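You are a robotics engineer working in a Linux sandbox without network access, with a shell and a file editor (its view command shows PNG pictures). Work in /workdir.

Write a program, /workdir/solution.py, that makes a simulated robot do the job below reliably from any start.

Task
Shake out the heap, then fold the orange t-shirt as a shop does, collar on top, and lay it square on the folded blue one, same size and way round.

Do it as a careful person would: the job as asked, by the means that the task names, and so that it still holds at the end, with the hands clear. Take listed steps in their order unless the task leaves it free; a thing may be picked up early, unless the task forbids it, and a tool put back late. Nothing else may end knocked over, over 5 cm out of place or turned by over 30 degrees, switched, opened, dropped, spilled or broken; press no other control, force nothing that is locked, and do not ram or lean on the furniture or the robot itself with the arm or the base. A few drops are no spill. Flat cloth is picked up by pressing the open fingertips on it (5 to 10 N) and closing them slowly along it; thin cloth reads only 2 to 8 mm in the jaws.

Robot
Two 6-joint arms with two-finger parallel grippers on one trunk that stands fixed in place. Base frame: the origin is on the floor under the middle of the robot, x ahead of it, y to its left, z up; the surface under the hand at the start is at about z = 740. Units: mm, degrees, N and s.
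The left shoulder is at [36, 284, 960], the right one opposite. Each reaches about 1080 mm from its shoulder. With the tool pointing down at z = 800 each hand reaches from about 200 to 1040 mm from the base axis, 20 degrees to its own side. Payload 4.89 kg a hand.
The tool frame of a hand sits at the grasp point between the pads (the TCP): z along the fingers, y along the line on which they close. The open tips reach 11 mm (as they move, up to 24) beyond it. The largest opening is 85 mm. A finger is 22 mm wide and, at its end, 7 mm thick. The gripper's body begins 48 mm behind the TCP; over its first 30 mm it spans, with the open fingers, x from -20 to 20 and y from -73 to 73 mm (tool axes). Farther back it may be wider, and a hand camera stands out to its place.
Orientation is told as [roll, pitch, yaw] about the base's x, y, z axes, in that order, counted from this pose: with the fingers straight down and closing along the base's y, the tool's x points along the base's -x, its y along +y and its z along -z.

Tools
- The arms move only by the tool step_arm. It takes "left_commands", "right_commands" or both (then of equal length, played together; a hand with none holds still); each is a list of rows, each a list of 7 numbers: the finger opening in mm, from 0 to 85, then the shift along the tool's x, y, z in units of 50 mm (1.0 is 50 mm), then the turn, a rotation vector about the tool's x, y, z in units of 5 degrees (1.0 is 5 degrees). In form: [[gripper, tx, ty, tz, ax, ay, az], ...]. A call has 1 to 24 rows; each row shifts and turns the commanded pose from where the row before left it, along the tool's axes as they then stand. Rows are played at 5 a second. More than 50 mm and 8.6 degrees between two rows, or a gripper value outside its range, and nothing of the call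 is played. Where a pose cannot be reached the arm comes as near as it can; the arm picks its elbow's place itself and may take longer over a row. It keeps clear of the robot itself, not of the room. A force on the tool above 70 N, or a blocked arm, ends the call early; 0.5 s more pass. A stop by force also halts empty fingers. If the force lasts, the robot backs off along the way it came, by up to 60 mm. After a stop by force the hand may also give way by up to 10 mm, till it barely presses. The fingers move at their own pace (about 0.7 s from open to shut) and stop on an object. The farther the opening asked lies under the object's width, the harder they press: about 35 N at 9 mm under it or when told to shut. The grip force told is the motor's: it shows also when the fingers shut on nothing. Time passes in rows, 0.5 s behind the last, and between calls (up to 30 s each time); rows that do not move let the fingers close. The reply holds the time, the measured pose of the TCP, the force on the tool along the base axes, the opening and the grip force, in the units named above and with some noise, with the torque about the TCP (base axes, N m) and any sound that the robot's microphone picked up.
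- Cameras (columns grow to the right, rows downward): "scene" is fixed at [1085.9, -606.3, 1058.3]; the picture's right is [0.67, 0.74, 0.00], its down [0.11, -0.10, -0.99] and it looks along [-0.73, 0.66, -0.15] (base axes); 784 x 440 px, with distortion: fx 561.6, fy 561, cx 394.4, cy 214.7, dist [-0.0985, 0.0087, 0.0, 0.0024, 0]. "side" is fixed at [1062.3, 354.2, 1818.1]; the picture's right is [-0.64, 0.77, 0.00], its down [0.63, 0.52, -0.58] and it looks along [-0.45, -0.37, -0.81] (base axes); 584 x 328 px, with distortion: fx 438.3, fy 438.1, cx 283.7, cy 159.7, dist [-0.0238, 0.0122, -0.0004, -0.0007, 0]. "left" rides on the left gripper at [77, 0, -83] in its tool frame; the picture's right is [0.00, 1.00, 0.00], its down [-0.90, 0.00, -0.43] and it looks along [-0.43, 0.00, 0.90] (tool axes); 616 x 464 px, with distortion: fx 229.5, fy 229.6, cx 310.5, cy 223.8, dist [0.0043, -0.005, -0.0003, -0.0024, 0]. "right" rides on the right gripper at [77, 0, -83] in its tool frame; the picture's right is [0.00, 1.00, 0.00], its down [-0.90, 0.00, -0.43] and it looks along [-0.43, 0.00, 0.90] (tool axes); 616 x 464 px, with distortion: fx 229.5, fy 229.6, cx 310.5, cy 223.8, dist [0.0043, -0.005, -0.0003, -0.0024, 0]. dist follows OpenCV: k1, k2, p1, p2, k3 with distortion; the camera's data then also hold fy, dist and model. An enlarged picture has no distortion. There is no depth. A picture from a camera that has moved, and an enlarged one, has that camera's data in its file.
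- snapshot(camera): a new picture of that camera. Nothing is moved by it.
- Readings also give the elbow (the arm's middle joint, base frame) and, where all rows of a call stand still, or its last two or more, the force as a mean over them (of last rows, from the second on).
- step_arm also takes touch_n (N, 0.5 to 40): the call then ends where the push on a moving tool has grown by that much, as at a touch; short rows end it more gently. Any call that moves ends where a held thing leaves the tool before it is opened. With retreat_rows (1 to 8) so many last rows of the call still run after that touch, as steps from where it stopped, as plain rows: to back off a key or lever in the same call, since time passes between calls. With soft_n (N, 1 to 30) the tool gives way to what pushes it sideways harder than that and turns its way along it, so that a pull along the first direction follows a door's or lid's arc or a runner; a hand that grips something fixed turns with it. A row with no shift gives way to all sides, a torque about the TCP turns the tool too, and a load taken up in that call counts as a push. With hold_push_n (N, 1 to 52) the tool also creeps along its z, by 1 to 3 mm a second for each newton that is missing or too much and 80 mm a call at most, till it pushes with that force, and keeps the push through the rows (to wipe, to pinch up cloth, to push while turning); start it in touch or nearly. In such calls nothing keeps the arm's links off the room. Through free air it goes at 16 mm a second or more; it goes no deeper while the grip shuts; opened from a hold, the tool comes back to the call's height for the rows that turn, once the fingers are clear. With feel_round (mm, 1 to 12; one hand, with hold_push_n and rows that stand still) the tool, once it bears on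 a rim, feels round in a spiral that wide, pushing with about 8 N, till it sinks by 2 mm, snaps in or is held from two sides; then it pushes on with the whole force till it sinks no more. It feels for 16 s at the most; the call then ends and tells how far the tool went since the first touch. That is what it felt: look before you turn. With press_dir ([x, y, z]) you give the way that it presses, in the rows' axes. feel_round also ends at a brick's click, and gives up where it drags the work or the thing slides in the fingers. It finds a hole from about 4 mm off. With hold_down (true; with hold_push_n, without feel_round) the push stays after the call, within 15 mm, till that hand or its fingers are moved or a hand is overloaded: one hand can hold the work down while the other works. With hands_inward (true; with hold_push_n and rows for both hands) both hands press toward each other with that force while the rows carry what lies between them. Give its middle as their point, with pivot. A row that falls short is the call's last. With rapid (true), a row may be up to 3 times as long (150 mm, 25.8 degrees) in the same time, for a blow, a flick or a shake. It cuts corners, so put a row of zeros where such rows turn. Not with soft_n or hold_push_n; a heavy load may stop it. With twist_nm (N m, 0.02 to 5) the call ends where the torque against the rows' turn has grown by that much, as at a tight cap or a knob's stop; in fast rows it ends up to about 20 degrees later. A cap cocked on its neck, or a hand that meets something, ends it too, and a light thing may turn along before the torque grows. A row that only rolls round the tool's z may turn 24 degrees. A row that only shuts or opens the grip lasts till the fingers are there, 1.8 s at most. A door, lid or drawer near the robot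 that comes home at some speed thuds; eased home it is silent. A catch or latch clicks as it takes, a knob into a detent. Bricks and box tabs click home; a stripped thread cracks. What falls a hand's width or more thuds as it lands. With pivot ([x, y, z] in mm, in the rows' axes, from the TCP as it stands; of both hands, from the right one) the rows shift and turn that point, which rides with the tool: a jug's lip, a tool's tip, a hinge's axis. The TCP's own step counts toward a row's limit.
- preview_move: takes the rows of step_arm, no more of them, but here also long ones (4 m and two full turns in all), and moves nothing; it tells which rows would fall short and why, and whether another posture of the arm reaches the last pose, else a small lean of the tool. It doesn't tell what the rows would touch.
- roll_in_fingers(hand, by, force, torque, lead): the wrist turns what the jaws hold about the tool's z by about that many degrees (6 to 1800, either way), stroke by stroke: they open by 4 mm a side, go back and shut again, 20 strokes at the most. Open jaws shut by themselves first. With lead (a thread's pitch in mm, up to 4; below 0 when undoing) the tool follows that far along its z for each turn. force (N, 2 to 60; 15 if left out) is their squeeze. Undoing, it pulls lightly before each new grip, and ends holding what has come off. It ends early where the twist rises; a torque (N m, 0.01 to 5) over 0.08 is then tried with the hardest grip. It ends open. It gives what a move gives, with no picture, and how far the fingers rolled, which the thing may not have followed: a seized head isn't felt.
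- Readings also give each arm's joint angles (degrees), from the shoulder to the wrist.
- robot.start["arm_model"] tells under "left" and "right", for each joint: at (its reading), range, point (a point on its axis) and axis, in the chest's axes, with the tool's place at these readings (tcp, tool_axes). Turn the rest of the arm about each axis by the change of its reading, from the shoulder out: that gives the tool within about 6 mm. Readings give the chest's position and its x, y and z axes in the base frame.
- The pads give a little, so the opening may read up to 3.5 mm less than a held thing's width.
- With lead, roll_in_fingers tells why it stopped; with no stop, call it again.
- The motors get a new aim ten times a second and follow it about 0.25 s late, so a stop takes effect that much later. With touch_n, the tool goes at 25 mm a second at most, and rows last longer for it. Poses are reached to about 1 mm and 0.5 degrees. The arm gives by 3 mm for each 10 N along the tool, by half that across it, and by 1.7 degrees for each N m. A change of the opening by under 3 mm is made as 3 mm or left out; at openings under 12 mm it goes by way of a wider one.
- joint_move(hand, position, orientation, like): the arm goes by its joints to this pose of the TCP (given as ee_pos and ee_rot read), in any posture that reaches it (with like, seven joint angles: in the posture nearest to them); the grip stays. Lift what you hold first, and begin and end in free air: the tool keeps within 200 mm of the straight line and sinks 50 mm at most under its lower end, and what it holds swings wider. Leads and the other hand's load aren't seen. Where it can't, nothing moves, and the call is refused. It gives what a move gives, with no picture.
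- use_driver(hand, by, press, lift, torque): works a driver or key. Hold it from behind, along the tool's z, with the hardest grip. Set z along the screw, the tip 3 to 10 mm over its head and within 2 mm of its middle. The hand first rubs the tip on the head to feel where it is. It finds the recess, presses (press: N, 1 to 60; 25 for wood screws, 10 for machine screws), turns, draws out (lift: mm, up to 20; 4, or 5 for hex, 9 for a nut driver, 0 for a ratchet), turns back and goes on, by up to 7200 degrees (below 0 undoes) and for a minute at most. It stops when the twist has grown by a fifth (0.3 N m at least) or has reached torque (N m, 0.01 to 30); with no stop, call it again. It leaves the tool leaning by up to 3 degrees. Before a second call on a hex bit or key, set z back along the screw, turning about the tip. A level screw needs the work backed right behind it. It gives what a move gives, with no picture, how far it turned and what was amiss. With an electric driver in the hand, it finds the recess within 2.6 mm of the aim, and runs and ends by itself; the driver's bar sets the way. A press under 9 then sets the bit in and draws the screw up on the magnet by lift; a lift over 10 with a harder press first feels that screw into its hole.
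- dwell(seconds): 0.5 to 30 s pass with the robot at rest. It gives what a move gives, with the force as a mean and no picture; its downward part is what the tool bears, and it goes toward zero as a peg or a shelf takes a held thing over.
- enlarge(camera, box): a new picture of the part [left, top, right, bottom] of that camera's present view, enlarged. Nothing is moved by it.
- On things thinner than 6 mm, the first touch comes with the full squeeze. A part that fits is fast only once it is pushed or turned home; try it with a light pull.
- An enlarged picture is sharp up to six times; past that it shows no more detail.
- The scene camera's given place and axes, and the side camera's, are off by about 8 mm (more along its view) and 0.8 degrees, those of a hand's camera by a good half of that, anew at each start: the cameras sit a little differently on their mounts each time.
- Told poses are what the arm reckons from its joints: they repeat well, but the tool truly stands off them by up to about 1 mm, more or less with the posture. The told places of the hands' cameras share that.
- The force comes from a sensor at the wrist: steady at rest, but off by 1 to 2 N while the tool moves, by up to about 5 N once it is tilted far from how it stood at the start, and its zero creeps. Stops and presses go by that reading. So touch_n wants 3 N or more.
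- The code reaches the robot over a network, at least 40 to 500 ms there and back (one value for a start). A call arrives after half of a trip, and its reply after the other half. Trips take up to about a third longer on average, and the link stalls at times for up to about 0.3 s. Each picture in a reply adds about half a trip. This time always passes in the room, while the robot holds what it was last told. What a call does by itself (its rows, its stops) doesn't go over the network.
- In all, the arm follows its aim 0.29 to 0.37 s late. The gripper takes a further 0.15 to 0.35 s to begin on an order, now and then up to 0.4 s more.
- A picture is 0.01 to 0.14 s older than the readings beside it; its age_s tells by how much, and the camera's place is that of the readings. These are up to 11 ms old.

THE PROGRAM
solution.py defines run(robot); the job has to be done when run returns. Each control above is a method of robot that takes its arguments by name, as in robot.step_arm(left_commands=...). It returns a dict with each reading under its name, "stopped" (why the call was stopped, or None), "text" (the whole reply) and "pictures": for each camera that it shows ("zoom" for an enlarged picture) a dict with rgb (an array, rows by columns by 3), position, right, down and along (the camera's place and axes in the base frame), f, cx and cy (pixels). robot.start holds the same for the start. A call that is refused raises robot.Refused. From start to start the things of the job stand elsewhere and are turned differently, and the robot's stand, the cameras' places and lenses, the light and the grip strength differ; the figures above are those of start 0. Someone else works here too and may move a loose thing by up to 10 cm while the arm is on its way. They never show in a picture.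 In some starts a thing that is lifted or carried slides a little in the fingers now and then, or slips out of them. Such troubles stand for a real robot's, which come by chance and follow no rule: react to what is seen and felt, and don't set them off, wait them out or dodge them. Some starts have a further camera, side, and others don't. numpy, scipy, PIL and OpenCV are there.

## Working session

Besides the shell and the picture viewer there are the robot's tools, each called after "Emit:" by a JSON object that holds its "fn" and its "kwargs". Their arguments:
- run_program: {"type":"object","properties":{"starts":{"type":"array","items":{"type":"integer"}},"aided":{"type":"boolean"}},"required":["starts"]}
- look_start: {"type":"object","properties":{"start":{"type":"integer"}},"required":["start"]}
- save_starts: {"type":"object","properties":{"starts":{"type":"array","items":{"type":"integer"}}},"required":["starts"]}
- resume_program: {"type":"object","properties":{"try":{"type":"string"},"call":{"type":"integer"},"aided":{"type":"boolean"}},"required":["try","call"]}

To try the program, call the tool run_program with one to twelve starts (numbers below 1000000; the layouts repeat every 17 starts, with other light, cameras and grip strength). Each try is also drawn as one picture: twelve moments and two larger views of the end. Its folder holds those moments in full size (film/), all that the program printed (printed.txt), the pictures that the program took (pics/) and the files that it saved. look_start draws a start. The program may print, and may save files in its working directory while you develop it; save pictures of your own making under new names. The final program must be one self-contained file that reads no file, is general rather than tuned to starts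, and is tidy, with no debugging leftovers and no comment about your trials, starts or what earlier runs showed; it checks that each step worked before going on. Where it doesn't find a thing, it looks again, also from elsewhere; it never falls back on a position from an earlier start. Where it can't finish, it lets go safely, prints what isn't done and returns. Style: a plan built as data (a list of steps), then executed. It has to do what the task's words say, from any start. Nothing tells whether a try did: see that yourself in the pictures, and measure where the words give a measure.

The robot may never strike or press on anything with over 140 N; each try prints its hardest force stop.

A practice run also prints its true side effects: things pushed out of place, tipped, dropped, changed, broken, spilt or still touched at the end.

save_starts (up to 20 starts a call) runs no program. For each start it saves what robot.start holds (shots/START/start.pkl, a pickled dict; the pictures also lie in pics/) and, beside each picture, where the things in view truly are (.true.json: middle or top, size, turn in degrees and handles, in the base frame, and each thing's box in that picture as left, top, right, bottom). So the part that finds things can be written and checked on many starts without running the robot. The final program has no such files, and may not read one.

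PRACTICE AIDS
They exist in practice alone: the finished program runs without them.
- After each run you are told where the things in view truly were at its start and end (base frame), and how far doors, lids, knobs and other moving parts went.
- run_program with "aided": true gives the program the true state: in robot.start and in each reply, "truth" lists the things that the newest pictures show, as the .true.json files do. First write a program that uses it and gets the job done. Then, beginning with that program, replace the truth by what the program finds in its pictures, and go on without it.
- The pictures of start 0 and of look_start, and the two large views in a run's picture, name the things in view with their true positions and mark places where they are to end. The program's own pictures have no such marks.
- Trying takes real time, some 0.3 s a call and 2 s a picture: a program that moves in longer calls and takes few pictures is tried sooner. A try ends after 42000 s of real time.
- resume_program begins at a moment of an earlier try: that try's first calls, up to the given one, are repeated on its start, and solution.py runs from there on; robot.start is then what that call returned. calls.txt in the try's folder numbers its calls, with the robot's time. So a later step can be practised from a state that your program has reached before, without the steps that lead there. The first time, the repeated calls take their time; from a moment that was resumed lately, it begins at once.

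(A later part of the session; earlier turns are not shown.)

View /workdir/w/m0.jpg

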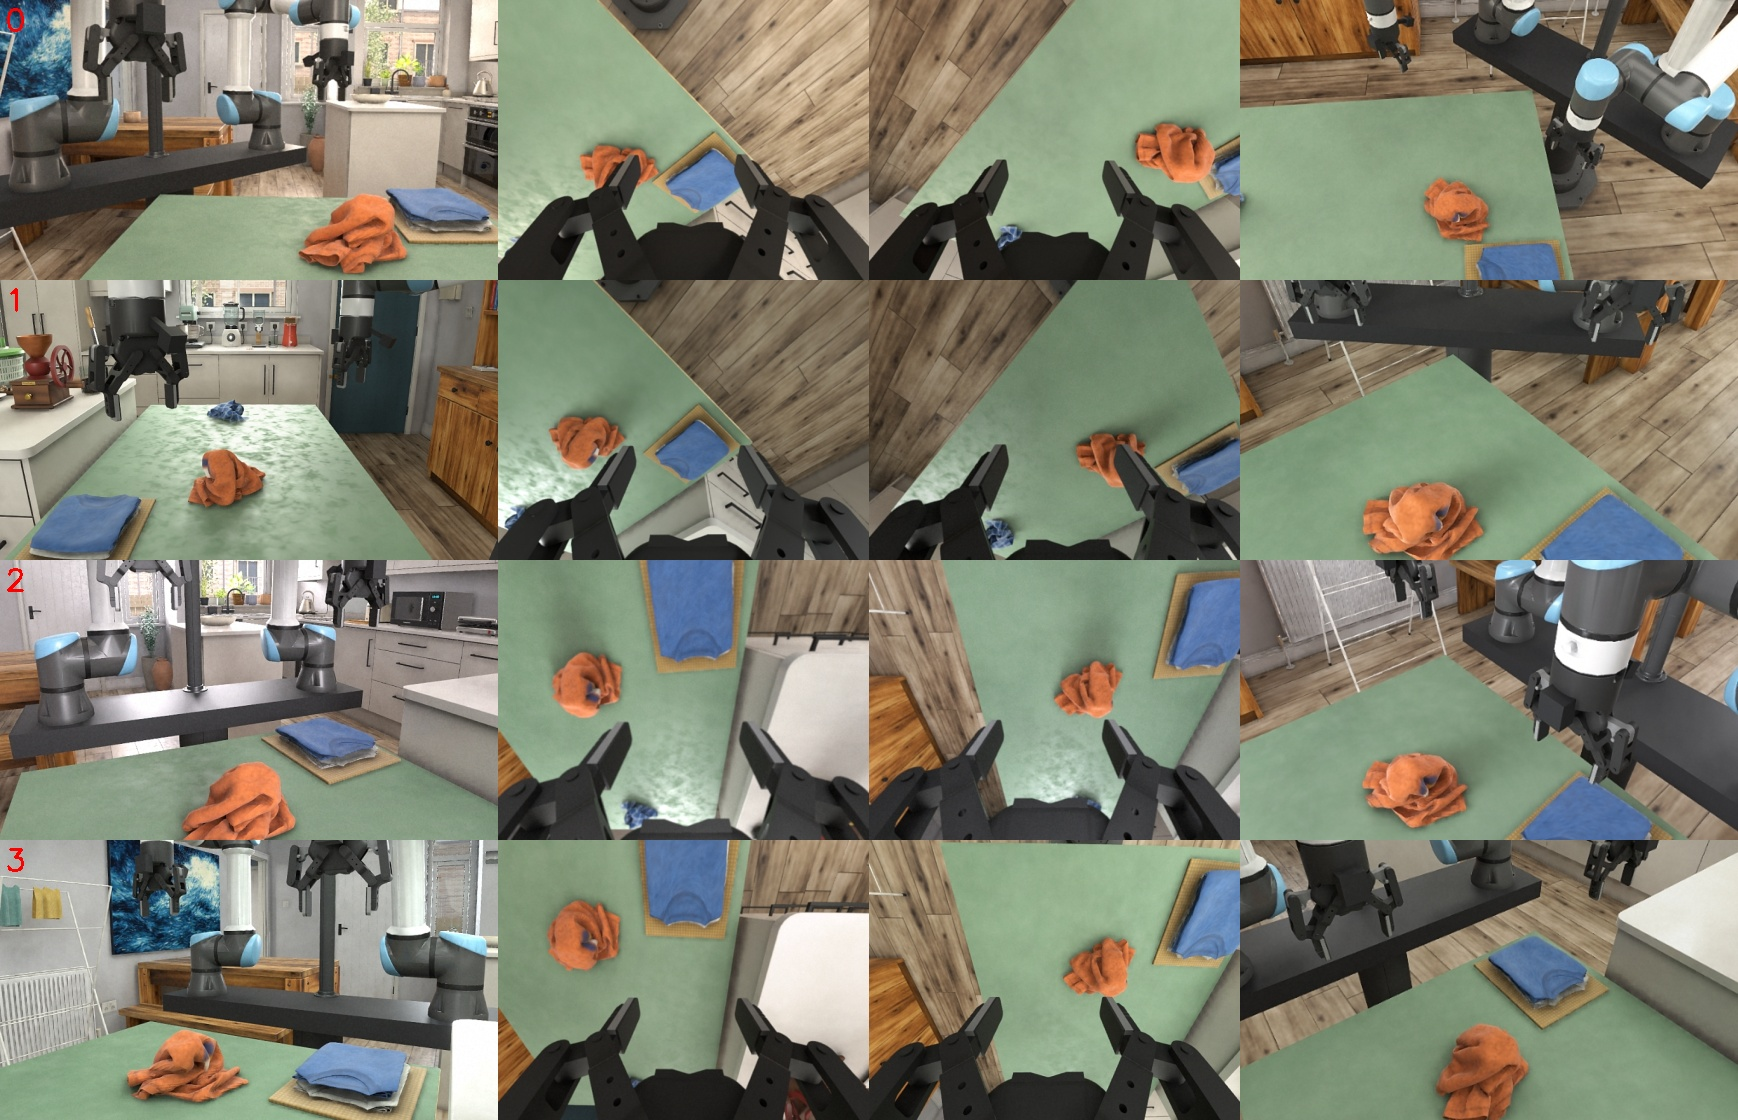

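View /workdir/w/m4.jpg

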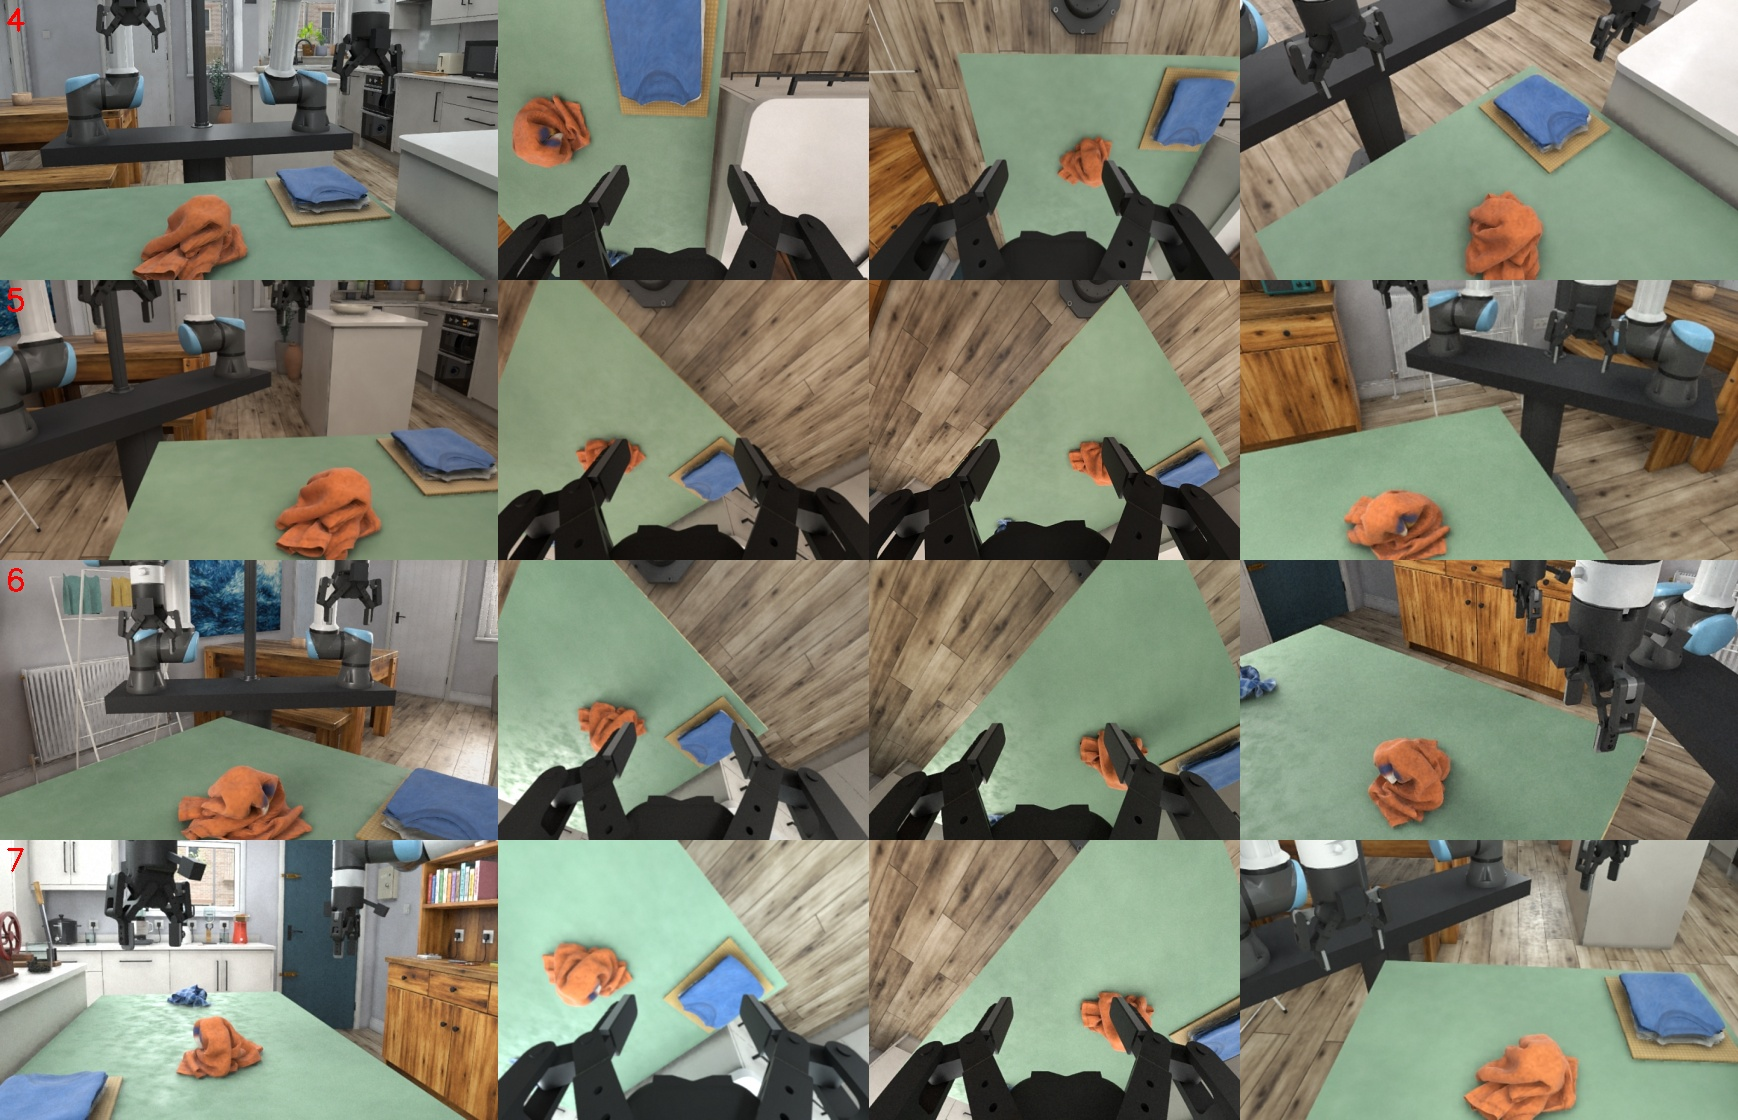

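View /workdir/w/m8.jpg

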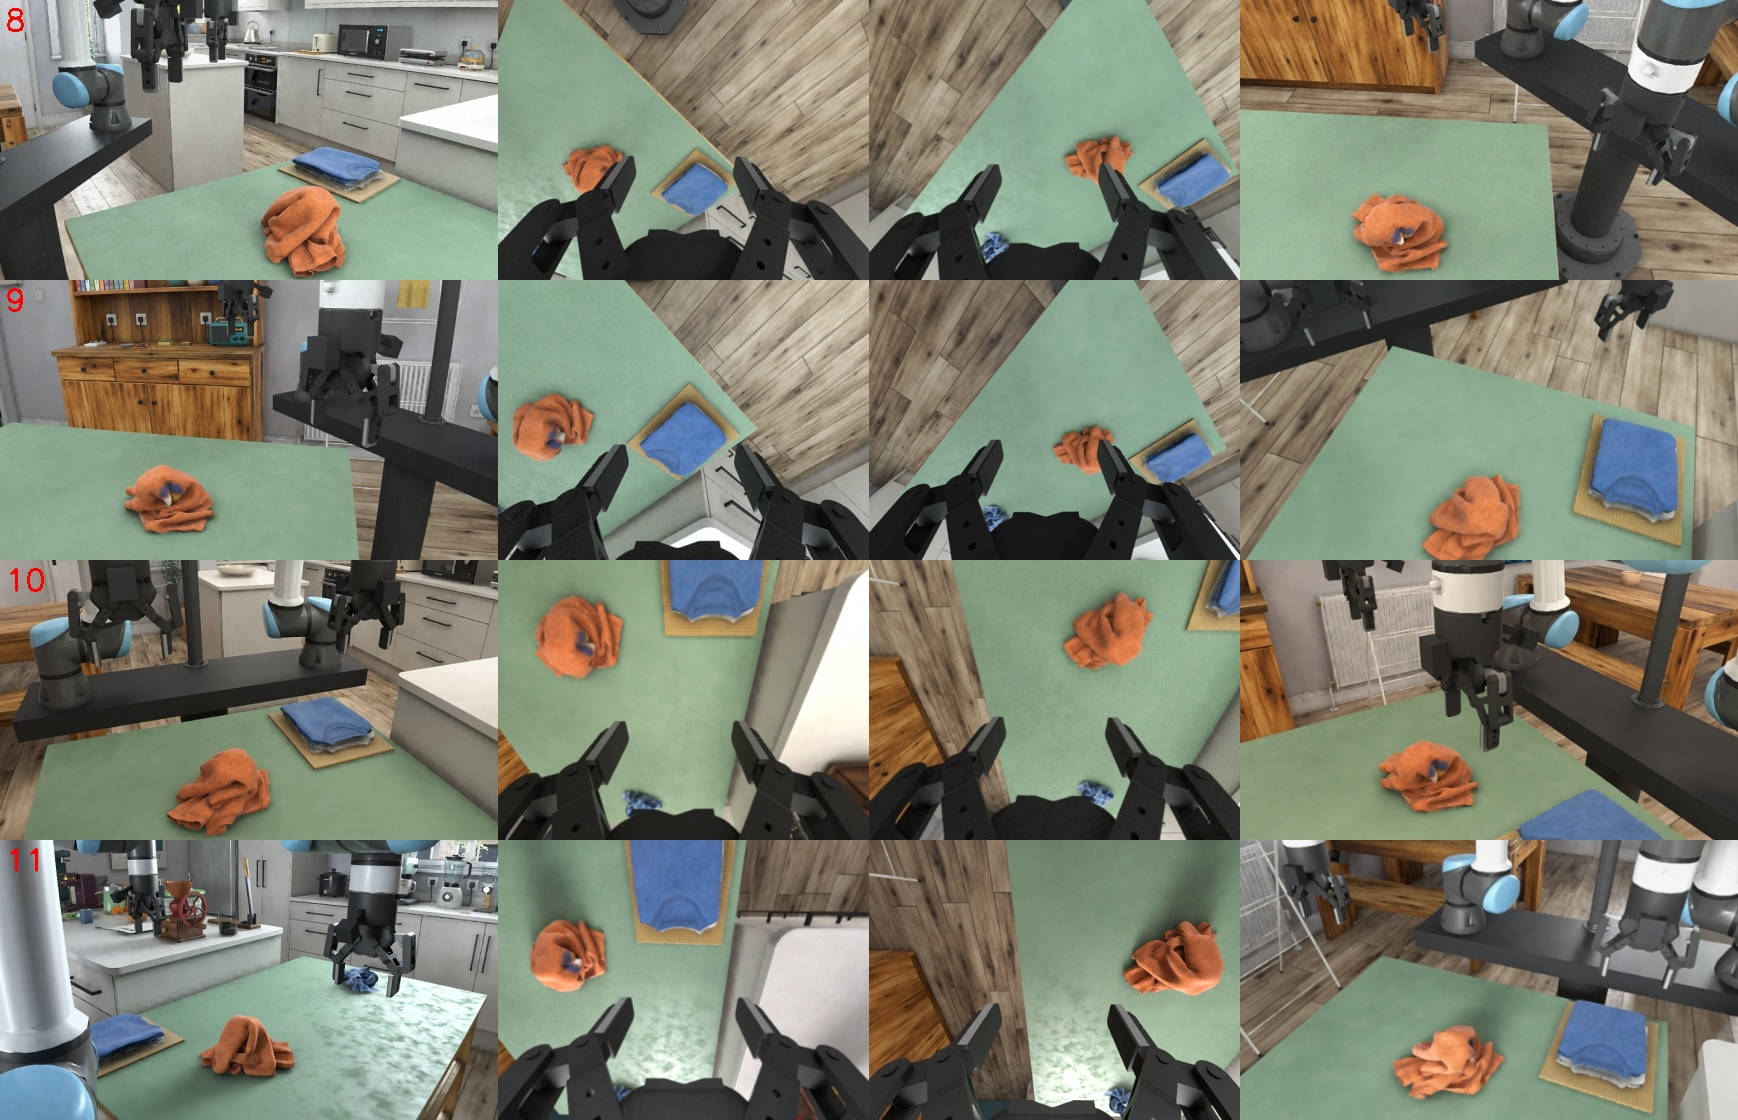

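View /workdir/w/m12.jpg

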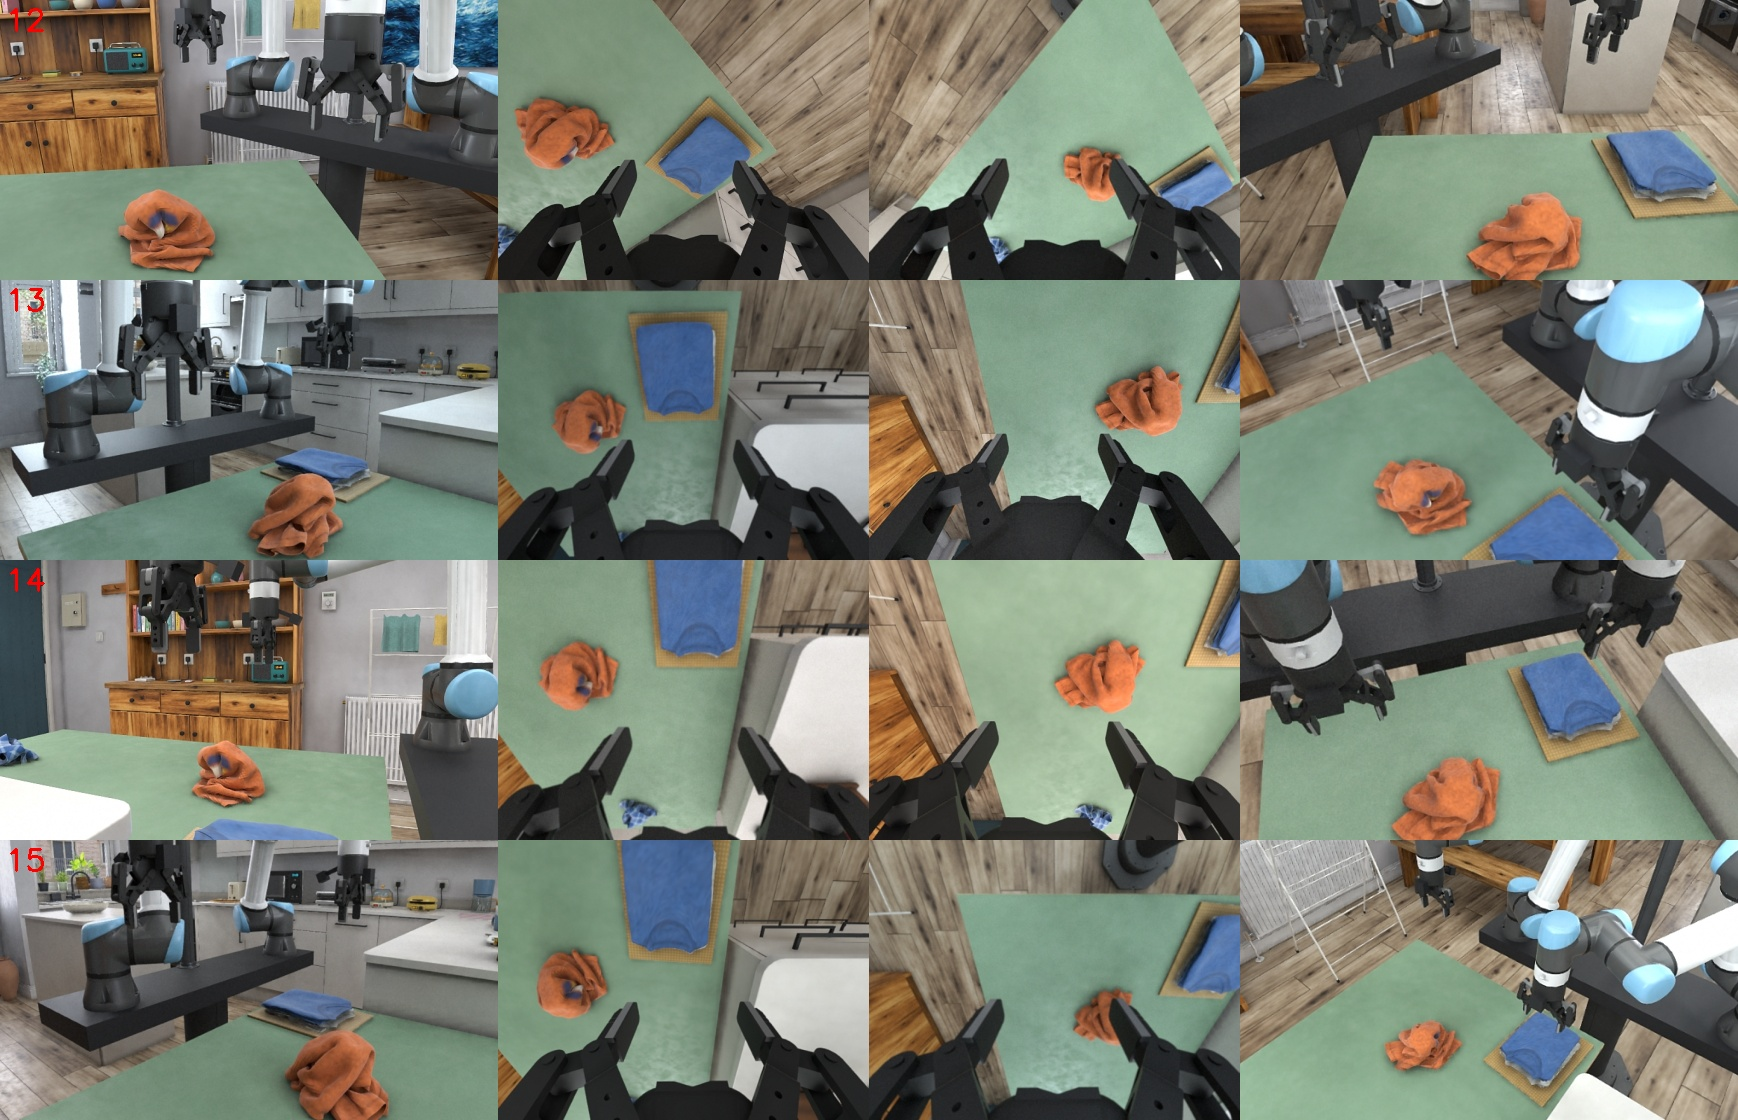

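Emit:
{"fn": "look_start", "kwargs": {"start": 4}}

```text
time_s: 0.0
left_ee_pos: [691.8, 297.7, 1022.5]
left_ee_rot: [0.0, 0.0, 0.0]
left_wrist_force: [0.0, 0.0, 0.0]
left_ft_torque: [0.0, 0.0, 0.0]
left_grip_width: 85.3
left_finger_force: 0.1
left_joint angles: [-1.1, 20.5, 0.0, 83.3, 103.8, 90.0, -1.1]
left_elbow: [209.0, 416.1, 1358.2]
right_ee_pos: [530.0, -182.4, 1110.5]
right_ee_rot: [0.0, 0.0, 0.0]
right_wrist_force: [0.0, 0.0, 0.0]
right_ft_torque: [0.0, 0.0, 0.0]
right_grip_width: 85.3
right_finger_force: 0.1
right_joint angles: [12.1, 2.5, 0.0, 92.1, 94.6, 90.0, 12.1]
right_elbow: [76.9, -409.2, 1384.9]
chest position: [-0.1, 0.1, 960.0]
chest axes: [[1.0, 0.0, 0.0], [0.0, 1.0, 0.0], [0.0, 0.0, 1.0]]
pictures: runs/002_start4/pics/000_scene.png, runs/002_start4/pics/000_right.png, runs/002_start4/pics/000_left.png, runs/002_start4/pics/000_side.png
```

```bash
cd /workdir; cat > w/cam.py <<'E'
import numpy as np, cv2
def project(p,P):
    P=np.asarray(P,float); d=P-np.asarray(p['position'])
    z=d@np.asarray(p['along']); zz=np.where(z>1,z,1e-3)
    x=d@np.asarray(p['right'])/zz; y=d@np.asarray(p['down'])/zz
    k=p.get('dist')
    r2=x*x+y*y
    if k is not None:
        k1,k2,p1,p2,k3=k; g=1+k1*r2+k2*r2**2+k3*r2**3
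        x,y=x*g+2*p1*x*y+p2*(r2+2*x*x), y*g+p1*(r2+2*y*y)+2*p2*x*y
    u=p['f']*x+p['cx']; v=p.get('fy',p['f'])*y+p['cy']
    bad=(z<=1)|(r2>3.5)
    return np.where(bad,-1e4,u),np.where(bad,-1e4,v)
def ortho(p,z=740,x0=100,x1=1400,y0=-900,y1=700,s=2.):
    xs=np.arange(x1,x0,-s); ys=np.arange(y1,y0,-s)
    X,Y=np.meshgrid(xs,ys,indexing='ij')
    u,v=project(p,np.stack([X,Y,np.full_like(X,z)],-1))
    return cv2.remap(p['rgb'],u.astype('f4'),v.astype('f4'),cv2.INTER_LINEAR)
E
cat > w/o1.py <<'E'
import pickle,sys; sys.path.insert(0,'w')
from cam import *
rows=[]
for s in [0,4,11,15]:
    st=pickle.load(open(f'shots/{s}/start.pkl','rb'))
    ims=[ortho(st['pictures'][c],s=4.) for c in ['scene','left','right','side']]
    for im in ims:
        for x in range(200,1400,200): cv2.line(im,(0,(1400-x)//4),(400,(1400-x)//4),(255,255,0),1)
        for y in range(-800,700,200): cv2.line(im,((700-y)//4,0),((700-y)//4,400),(255,255,0) if y else (255,0,0),1)
    rows.append(np.hstack(ims))
cv2.imwrite('w/o.jpg',np.vstack(rows)[:,:,::-1])
E
python3 w/o1.py
```

```text
(no output)
```

View /workdir/w/o.jpg

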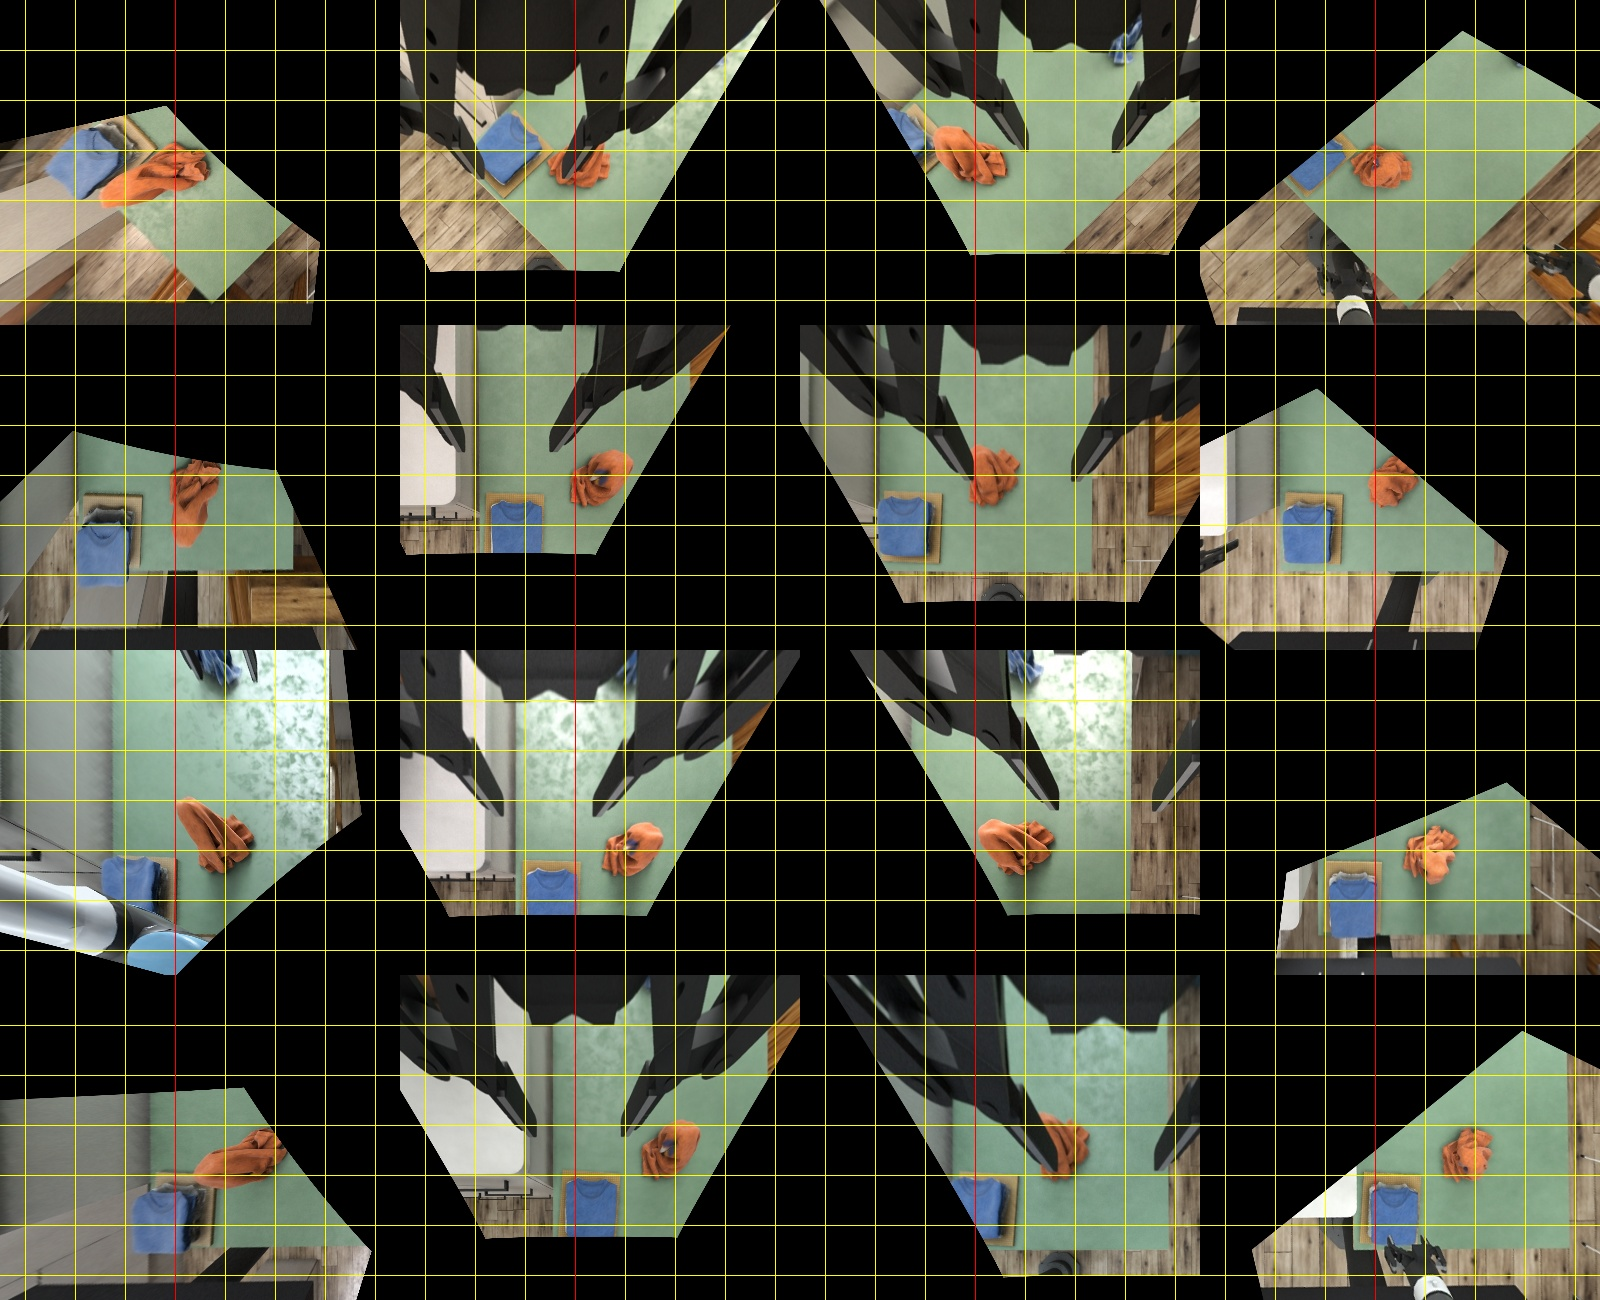

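View /workdir/runs/002_start4/pics/000_scene.png

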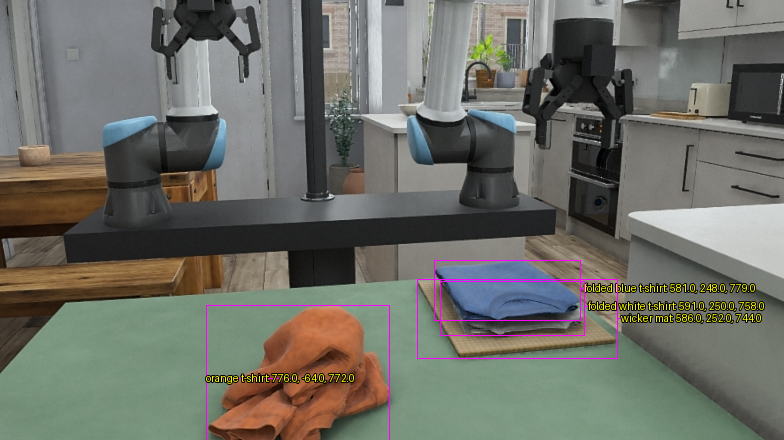

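```bash
cd /workdir; cat > w/lib.py <<'E'
import time
import numpy as np
import cv2
from scipy.spatial.transform import Rotation as Rot

HANDS = ("left", "right")
DOWN = np.diag([-1.0, 1.0, -1.0])


def tool(yaw=0.0, pitch=0.0, roll=0.0):
    return Rot.from_euler("xyz", [roll, pitch, yaw], degrees=True).as_matrix() @ DOWN


def project(p, P):
    P = np.asarray(P, float); d = P - np.asarray(p['position'])
    z = d @ np.asarray(p['along']); zz = np.where(z > 1, z, 1e-3)
    x = d @ np.asarray(p['right']) / zz; y = d @ np.asarray(p['down']) / zz
    k = p.get('dist')
    r2 = x * x + y * y
    if k is not None:
        k1, k2, p1, p2, k3 = k; g = 1 + k1 * r2 + k2 * r2 ** 2 + k3 * r2 ** 3
        x, y = x * g + 2 * p1 * x * y + p2 * (r2 + 2 * x * x), y * g + p1 * (r2 + 2 * y * y) + 2 * p2 * x * y
    u = p['f'] * x + p['cx']; v = p.get('fy', p['f']) * y + p['cy']
    bad = (z <= 1) | (r2 > 3.5)
    return np.where(bad, -1e4, u), np.where(bad, -1e4, v)


class Bot:
    def __init__(self, robot):
        self.robot = robot
        self.r = robot.start
        self.grip = {h: (85.0 if self.r[h + "_grip_width"] > 80 else 0.0 if self.r[h + "_grip_width"] < 15 else self.r[h + "_grip_width"]) for h in HANDS}
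        self.t0 = time.time()

    def pos(self, h):
        return np.array(self.r[h + "_ee_pos"], float)

    def rot(self, h):
        a = self.r[h + "_ee_rot"]
        return tool(a[2], a[1], a[0])

    def log(self, tag):
        r = self.r
        print(f"[{tag}] wall {time.time()-self.t0:.0f} t {r['time_s']}", r.get('stopped') or '', list(r.get('pictures', {})))
        for h in HANDS:
            print("   ", h, r[h + "_ee_pos"], r[h + "_ee_rot"], 'F', r[h + "_wrist_force"], 'w', r[h + "_grip_width"], r[h + "_finger_force"])
        tr = r.get('truth')
        if tr:
            for t in (tr['things'] if isinstance(tr, dict) else tr):
                if t['name'].startswith('orange'):
                    print("    T", {k: v for k, v in t.items() if k not in ('name', 'box')}); break

    def play(self, poses, **kw):
        """poses: hand -> list of (p, R, grip), one for each row."""
        rows = {}
        for h, seq in poses.items():
            p, R = self.pos(h), self.rot(h)
            out = []
            for q, S, g in seq:
                out.append([float(g), *(R.T @ (q - p) / 50.0), *(Rot.from_matrix(R.T @ S).as_rotvec(degrees=True) / 5.0)])
                p, R = q, S
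            rows[h + "_commands"] = [[float(v) for v in o] for o in out]
            self.grip[h] = seq[-1][2]
        self.r = self.robot.step_arm(**rows, **kw)
        return self.r

    def move(self, step=45.0, turn=8.0, grip=None, rest=0, **kw):
        """kw: left=[(p,R),...], right=[...]: way points passed together."""
        goals = {h: kw.pop(h) for h in HANDS if h in kw}
        goals = {h: (g if isinstance(g, list) else [g]) for h, g in goals.items()}
        cur = {h: (self.pos(h), self.rot(h)) for h in goals}
        seq = {h: [] for h in goals}
        for i in range(len(next(iter(goals.values())))):
            n = 1; legs = {}
            for h in goals:
                q, S = goals[h][i]
                q = cur[h][0] if q is None else np.asarray(q, float); S = cur[h][1] if S is None else S
                w = Rot.from_matrix(cur[h][1].T @ S).as_rotvec()
                legs[h] = (q, S, w)
                n = max(n, int(np.ceil(np.linalg.norm(q - cur[h][0]) / step)), int(np.ceil(np.degrees(np.linalg.norm(w)) / turn)))
            for h, (q, S, w) in legs.items():
                p, R = cur[h]
                g = self.grip[h] if grip is None else (grip[h] if isinstance(grip, dict) else grip)
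                seq[h] += [(p + (q - p) * k / n, R @ Rot.from_rotvec(w * k / n).as_matrix(), g) for k in range(1, n + 1)]
                cur[h] = (q, S)
        for h in seq:
            seq[h] += [seq[h][-1]] * rest
        n = len(next(iter(seq.values())))
        for i in range(0, n, 24):
            self.play({h: s[i:i + 24] for h, s in seq.items()}, **kw)
            if self.r.get('stopped'):
                break
        return self.r

    def fingers(self, hands, widths, **kw):
        return self.play({h: [(self.pos(h), self.rot(h), w) for w in widths] for h in hands}, **kw)

    def snap(self, cam):
        return self.robot.snapshot(camera=cam)['pictures'][cam]
E
cat > w/e1.py <<'E'

def run(robot):
    b = Bot(robot)
    b.log('start')
    c = np.array([776., -64, 0])
    b.move(left=((600, 330, 1150), tool(0)), right=((740, -64, 950), tool(0))); b.log('above')
    b.move(right=((785, -50, 870), tool(0))); b.log('above2')
    b.move(right=((785, -50, 800), tool(0))); b.log('down')
    b.fingers(['right'], [60, 40, 20, 0, 0]); b.log('shut')
    b.move(right=((650, -100, 1350), tool(0))); b.log('lift')
    b.move(left=((650, 350, 1050), tool(-90, -50))); b.log('look')
    b.snap('left'); b.log('snap')
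    r = robot.enlarge(camera='left', box=[150, 0, 450, 300]); print({k: v for k, v in r.items() if k != 'pictures'}, {k: (v if k != 'rgb' else v.shape) for k, v in r['pictures']['zoom'].items()})
    b.log('enl')
E
cat w/lib.py w/e1.py > solution.py
```

```text
(no output)
```

Emit:
{"fn": "run_program", "kwargs": {"starts": [4], "aided": true}}

```text
start 4: the program ran to its end; ended at 21 s after 8 calls; force stops 0; side effects: boat tee is still touched; picture: runs/003_start4/film.png
truly, at the start (base frame, mm): orange t-shirt middle [776.0, -64.0, 772.0], its own corners (two of the hem, then the upper outer ends) [[698.0, -78.0, 741.0], [769.0, -62.0, 741.0], [836.0, -157.0, 741.0], [713.0, 6.0, 741.0]], the middle of its top edge [862.0, -77.0, 745.0], 20% lying open; folded blue t-shirt middle [581.0, 248.0, 779.0], turned -91.0 degrees; folded white t-shirt middle [591.0, 250.0, 758.0], turned -94.0 degrees; wicker mat middle [586.0, 252.0, 744.0], turned -92.0 degrees; coffee mill crank middle [1070.0, 496.0, 1023.0], turned to -0.0 degrees (shut 0.0, open 360.0)
truly, at the end (base frame, mm): orange t-shirt middle [651.0, -100.0, 1238.0], its own corners (two of the hem, then the upper outer ends) [[597.0, -141.0, 1153.0], [626.0, -95.0, 1209.0], [727.0, -144.0, 1165.0], [609.0, -72.0, 1082.0]], the middle of its top edge [736.0, -82.0, 1213.0], 12% lying open; folded blue t-shirt middle [581.0, 248.0, 779.0], turned -91.0 degrees; folded white t-shirt middle [591.0, 250.0, 758.0], turned -94.0 degrees; wicker mat middle [586.0, 252.0, 744.0], turned -92.0 degrees; coffee mill crank middle [1070.0, 496.0, 1023.0], turned to -0.0 degrees (shut 0.0, open 360.0)
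truly, parts that move: coffee mill crank turns from 0 (shut) to 360 (open) degrees: -0 at the start, -0 to -0 on the way, -0 at the end
k': [736.0, -83.0, 1213.0]}
[snap] wall 383 t 21.1  []
    left [650.3, 349.9, 1050.3] [0.2, -50.1, -90.2] F [1.0, 1.9, 0.0] w 85.3 0.0
    right [657.2, -95.1, 1308.7] [-0.2, -0.5, 0.1] F [0.0, -0.7, -0.9] w 13.3 25.3
    T {'centre': [651.0, -100.0, 1238.0], 'corners': [[554.0, -107.0, 1141.0], [571.0, -150.0, 1212.0], [738.0, -153.0, 1171.0], [748.0, -72.0, 1218.0]], 'top_z': 1337.0, 'own_corners': [[597.0, -141.0, 1153.0], [626.0, -95.0, 1209.0], [727.0, -144.0, 1165.0], [608.0, -72.0, 1082.0]], 'lies_open': 0.12, 'neck': [736.0, -83.0, 1213.0]}
{'stopped': None, 'text': '1.53 times; it has an f, cx and cy of its own', '1.53 times; it has an f, cx and cy of its own': '', 'truth': [{'name': 'orange t-shirt', 'centre': [651.0, -100.0, 1238.0], 'corners': [[585.0, -68.0, 1232.0], [571.0, -149.0, 1211.0], [738.0, -153.0, 1170.0], [748.0, -72.0, 1218.0]], 'top_z': 1337.0, 'own_corners': [[599.0, -140.0, 1153.0], [626.0, -95.0, 1209.0], [727.0, -144.0, 1165.0], [610.0, -73.0, 1082.0]], 'lies_open': 0.12, 'neck': [736.0, -82.0, 1213.0]}, {'name': 'folded blue t-shirt', 'centre': [581.0, 248.0, 779.0], 'size': [189.0, 229.0, 21.0], 'yaw': -91.0, 'tilt': 0, 'foot_top_z': [769.0, 790.0]}, {'name': 'folded white t-shirt', 'centre': [591.0, 250.0, 758.0], 'size': [189.0, 229.0, 21.0], 'yaw': -94.0, 'tilt': 0, 'foot_top_z': [746.0, 770.0]}, {'name': 'wicker mat', 'centre': [586.0, 252.0, 744.0], 'size': [230.0, 280.0, 8.0], 'yaw': -92.0, 'tilt': 0, 'foot_top_z': [740.0, 748.0]}, {'name': 'coffee mill crank', 'centre': [1070.0, 496.0, 1023.0], 'handles': [[1070.0, 465.0, 975.0]], 'moves': 'turns', 'axis': [0.0, -1.0, 0.0], 'pivot': [1070.0, 510.0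, 1037.0], 'now': -0.0, 'shut_open': [0.0, 360.0]}]} {'position': array([ 649.2,  462.9, 1044. ]), 'right': array([ 1.    , -0.0018,  0.0012]), 'down': array([-0.0017, -0.2473,  0.9689]), 'along': array([-0.0016, -0.9689, -0.2473]), 'f': 352.0, 'cx': 322.3, 'cy': 344.8, 'age_s': 0.046, 'rgb': (462, 616, 3)}
[enl] wall 387 t 21.1  []
    left [650.3, 349.9, 1050.3] [0.2, -50.1, -90.2] F [1.0, 1.9, 0.0] w 85.3 0.0
    right [657.2, -95.1, 1308.7] [-0.2, -0.5, 0.1] F [0.0, -0.7, -0.9] w 13.3 25.3
    T {'centre': [651.0, -100.0, 1238.0], 'corners': [[554.0, -107.0, 1141.0], [571.0, -150.0, 1212.0], [738.0, -153.0, 1171.0], [748.0, -72.0, 1218.0]], 'top_z': 1337.0, 'own_corners': [[597.0, -141.0, 1153.0], [626.0, -95.0, 1209.0], [727.0, -144.0, 1165.0], [608.0, -72.0, 1082.0]], 'lies_open': 0.12, 'neck': [736.0, -83.0, 1213.0]}
```

```bash
cd /workdir; cut -c1-220 runs/003_start4/printed.txt; cat runs/003_start4/calls.txt | cut -c1-200; ls -R runs/003_start4
```

```text
[start] wall 0 t 0.0  ['scene', 'right', 'left', 'side']
    left [691.8, 297.7, 1022.5] [0.0, 0.0, 0.0] F [0.0, 0.0, 0.0] w 85.3 0.1
    right [530.0, -182.4, 1110.5] [0.0, 0.0, 0.0] F [0.0, 0.0, 0.0] w 85.3 0.1
    T {'centre': [776.0, -64.0, 772.0], 'corners': [[670.0, -25.0, 744.0], [837.0, -176.0, 748.0], [880.0, -97.0, 742.0], [694.0, 26.0, 743.0]], 'top_z': 851.0, 'own_corners': [[698.0, -78.0, 741.0], [769.0, -62.0, 741.0
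[above] wall 6 t 3.0  []
    left [599.9, 330.2, 1149.8] [0.0, 0.0, 0.0] F [0.3, -0.6, -0.4] w 85.3 0.0
    right [739.7, -64.2, 950.0] [0.0, 0.0, 0.0] F [-0.2, 0.0, -0.1] w 85.3 0.0
    T {'centre': [776.0, -64.0, 772.0], 'corners': [[670.0, -25.0, 744.0], [837.0, -176.0, 748.0], [880.0, -97.0, 742.0], [694.0, 26.0, 743.0]], 'top_z': 851.0, 'own_corners': [[698.0, -78.0, 741.0], [769.0, -62.0, 741.0
[above2] wall 9 t 4.4  []
    left [599.7, 330.4, 1149.9] [0.0, 0.0, 0.0] F [0.3, 0.1, -0.4] w 85.3 0.1
    right [784.8, -50.4, 870.6] [0.0, 0.1, 0.0] F [-0.1, -0.6, 0.4] w 85.3 0.1
    T {'centre': [776.0, -64.0, 772.0], 'corners': [[670.0, -25.0, 744.0], [837.0, -176.0, 748.0], [880.0, -97.0, 742.0], [694.0, 26.0, 743.0]], 'top_z': 851.0, 'own_corners': [[698.0, -78.0, 741.0], [769.0, -62.0, 741.0
[down] wall 31 t 6.4  []
    left [599.8, 330.3, 1149.8] [0.0, 0.0, 0.0] F [-0.2, -0.1, -0.2] w 85.3 0.1
    right [785.4, -49.4, 798.8] [0.0, 0.0, 0.0] F [-0.1, -0.3, 0.2] w 85.3 0.1
    T {'centre': [776.0, -62.0, 767.0], 'corners': [[670.0, -25.0, 744.0], [837.0, -176.0, 749.0], [880.0, -97.0, 742.0], [694.0, 26.0, 743.0]], 'top_z': 828.0, 'own_corners': [[698.0, -78.0, 741.0], [769.0, -62.0, 741.0
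[shut] wall 199 t 14.3  []
    left [599.8, 330.3, 1149.8] [0.0, 0.0, 0.0] F [-0.4, 0.0, -0.2] w 85.3 0.1
    right [785.5, -49.7, 799.6] [0.1, 0.1, 0.1] F [-0.2, -0.1, 0.3] w 13.6 25.6
    T {'centre': [776.0, -56.0, 765.0], 'corners': [[672.0, -71.0, 741.0], [842.0, -161.0, 749.0], [880.0, -67.0, 743.0], [694.0, 26.0, 743.0]], 'top_z': 831.0, 'own_corners': [[696.0, -78.0, 741.0], [768.0, -62.0, 741.0
[lift] wall 289 t 17.8  []
    left [599.8, 330.2, 1149.8] [0.0, 0.0, 0.0] F [-0.3, -0.1, 0.2] w 85.3 0.0
    right [657.1, -95.1, 1308.2] [-0.2, -0.4, 0.1] F [0.5, 0.1, -0.9] w 13.3 25.9
    T {'centre': [652.0, -99.0, 1237.0], 'corners': [[585.0, -68.0, 1232.0], [571.0, -149.0, 1210.0], [738.0, -153.0, 1170.0], [748.0, -72.0, 1218.0]], 'top_z': 1337.0, 'own_corners': [[602.0, -140.0, 1152.0], [626.0, -9
[look] wall 378 t 21.1  []
    left [650.3, 349.9, 1050.3] [0.2, -50.1, -90.2] F [1.0, 1.9, 0.0] w 85.3 0.0
    right [657.2, -95.1, 1308.7] [-0.2, -0.5, 0.1] F [0.0, -0.7, -0.9] w 13.3 25.3
    T {'centre': [651.0, -100.0, 1238.0], 'corners': [[554.0, -107.0, 1141.0], [571.0, -150.0, 1212.0], [738.0, -153.0, 1171.0], [748.0, -72.0, 1218.0]], 'top_z': 1337.0, 'own_corners': [[597.0, -141.0, 1153.0], [626.0, 
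[snap] wall 383 t 21.1  []
    left [650.3, 349.9, 1050.3] [0.2, -50.1, -90.2] F [1.0, 1.9, 0.0] w 85.3 0.0
    right [657.2, -95.1, 1308.7] [-0.2, -0.5, 0.1] F [0.0, -0.7, -0.9] w 13.3 25.3
    T {'centre': [651.0, -100.0, 1238.0], 'corners': [[554.0, -107.0, 1141.0], [571.0, -150.0, 1212.0], [738.0, -153.0, 1171.0], [748.0, -72.0, 1218.0]], 'top_z': 1337.0, 'own_corners': [[597.0, -141.0, 1153.0], [626.0, 
{'stopped': None, 'text': '1.53 times; it has an f, cx and cy of its own', '1.53 times; it has an f, cx and cy of its own': '', 'truth': [{'name': 'orange t-shirt', 'centre': [651.0, -100.0, 1238.0], 'corners': [[585.0, 
[enl] wall 387 t 21.1  []
    left [650.3, 349.9, 1050.3] [0.2, -50.1, -90.2] F [1.0, 1.9, 0.0] w 85.3 0.0
    right [657.2, -95.1, 1308.7] [-0.2, -0.5, 0.1] F [0.0, -0.7, -0.9] w 13.3 25.3
    T {'centre': [651.0, -100.0, 1238.0], 'corners': [[554.0, -107.0, 1141.0], [571.0, -150.0, 1212.0], [738.0, -153.0, 1171.0], [748.0, -72.0, 1218.0]], 'top_z': 1337.0, 'own_corners': [[597.0, -141.0, 1153.0], [626.0, 
1 3.0 s step_arm
2 4.4 s step_arm
3 6.4 s step_arm
4 14.3 s step_arm
5 17.8 s step_arm
6 21.1 s step_arm
7 21.2 s snapshot
8 21.4 s enlarge
runs/003_start4:
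calls.txt
film
film.png
pics
printed.txt
solution.py

runs/003_start4/film:
00_0s.png
01_0s.png
02_6s.png
03_6s.png
04_6s.png
05_14s.png
06_14s.png
07_21s.png
08_21s.png
09_21s.png
10_21s.png
11_21s.png

runs/003_start4/pics:
000_left.json
000_left.png
000_right.json
000_right.png
000_scene.json
000_scene.png
000_side.json
000_side.png
010_left.json
010_left.png
011_zoom.json
011_zoom.png
```

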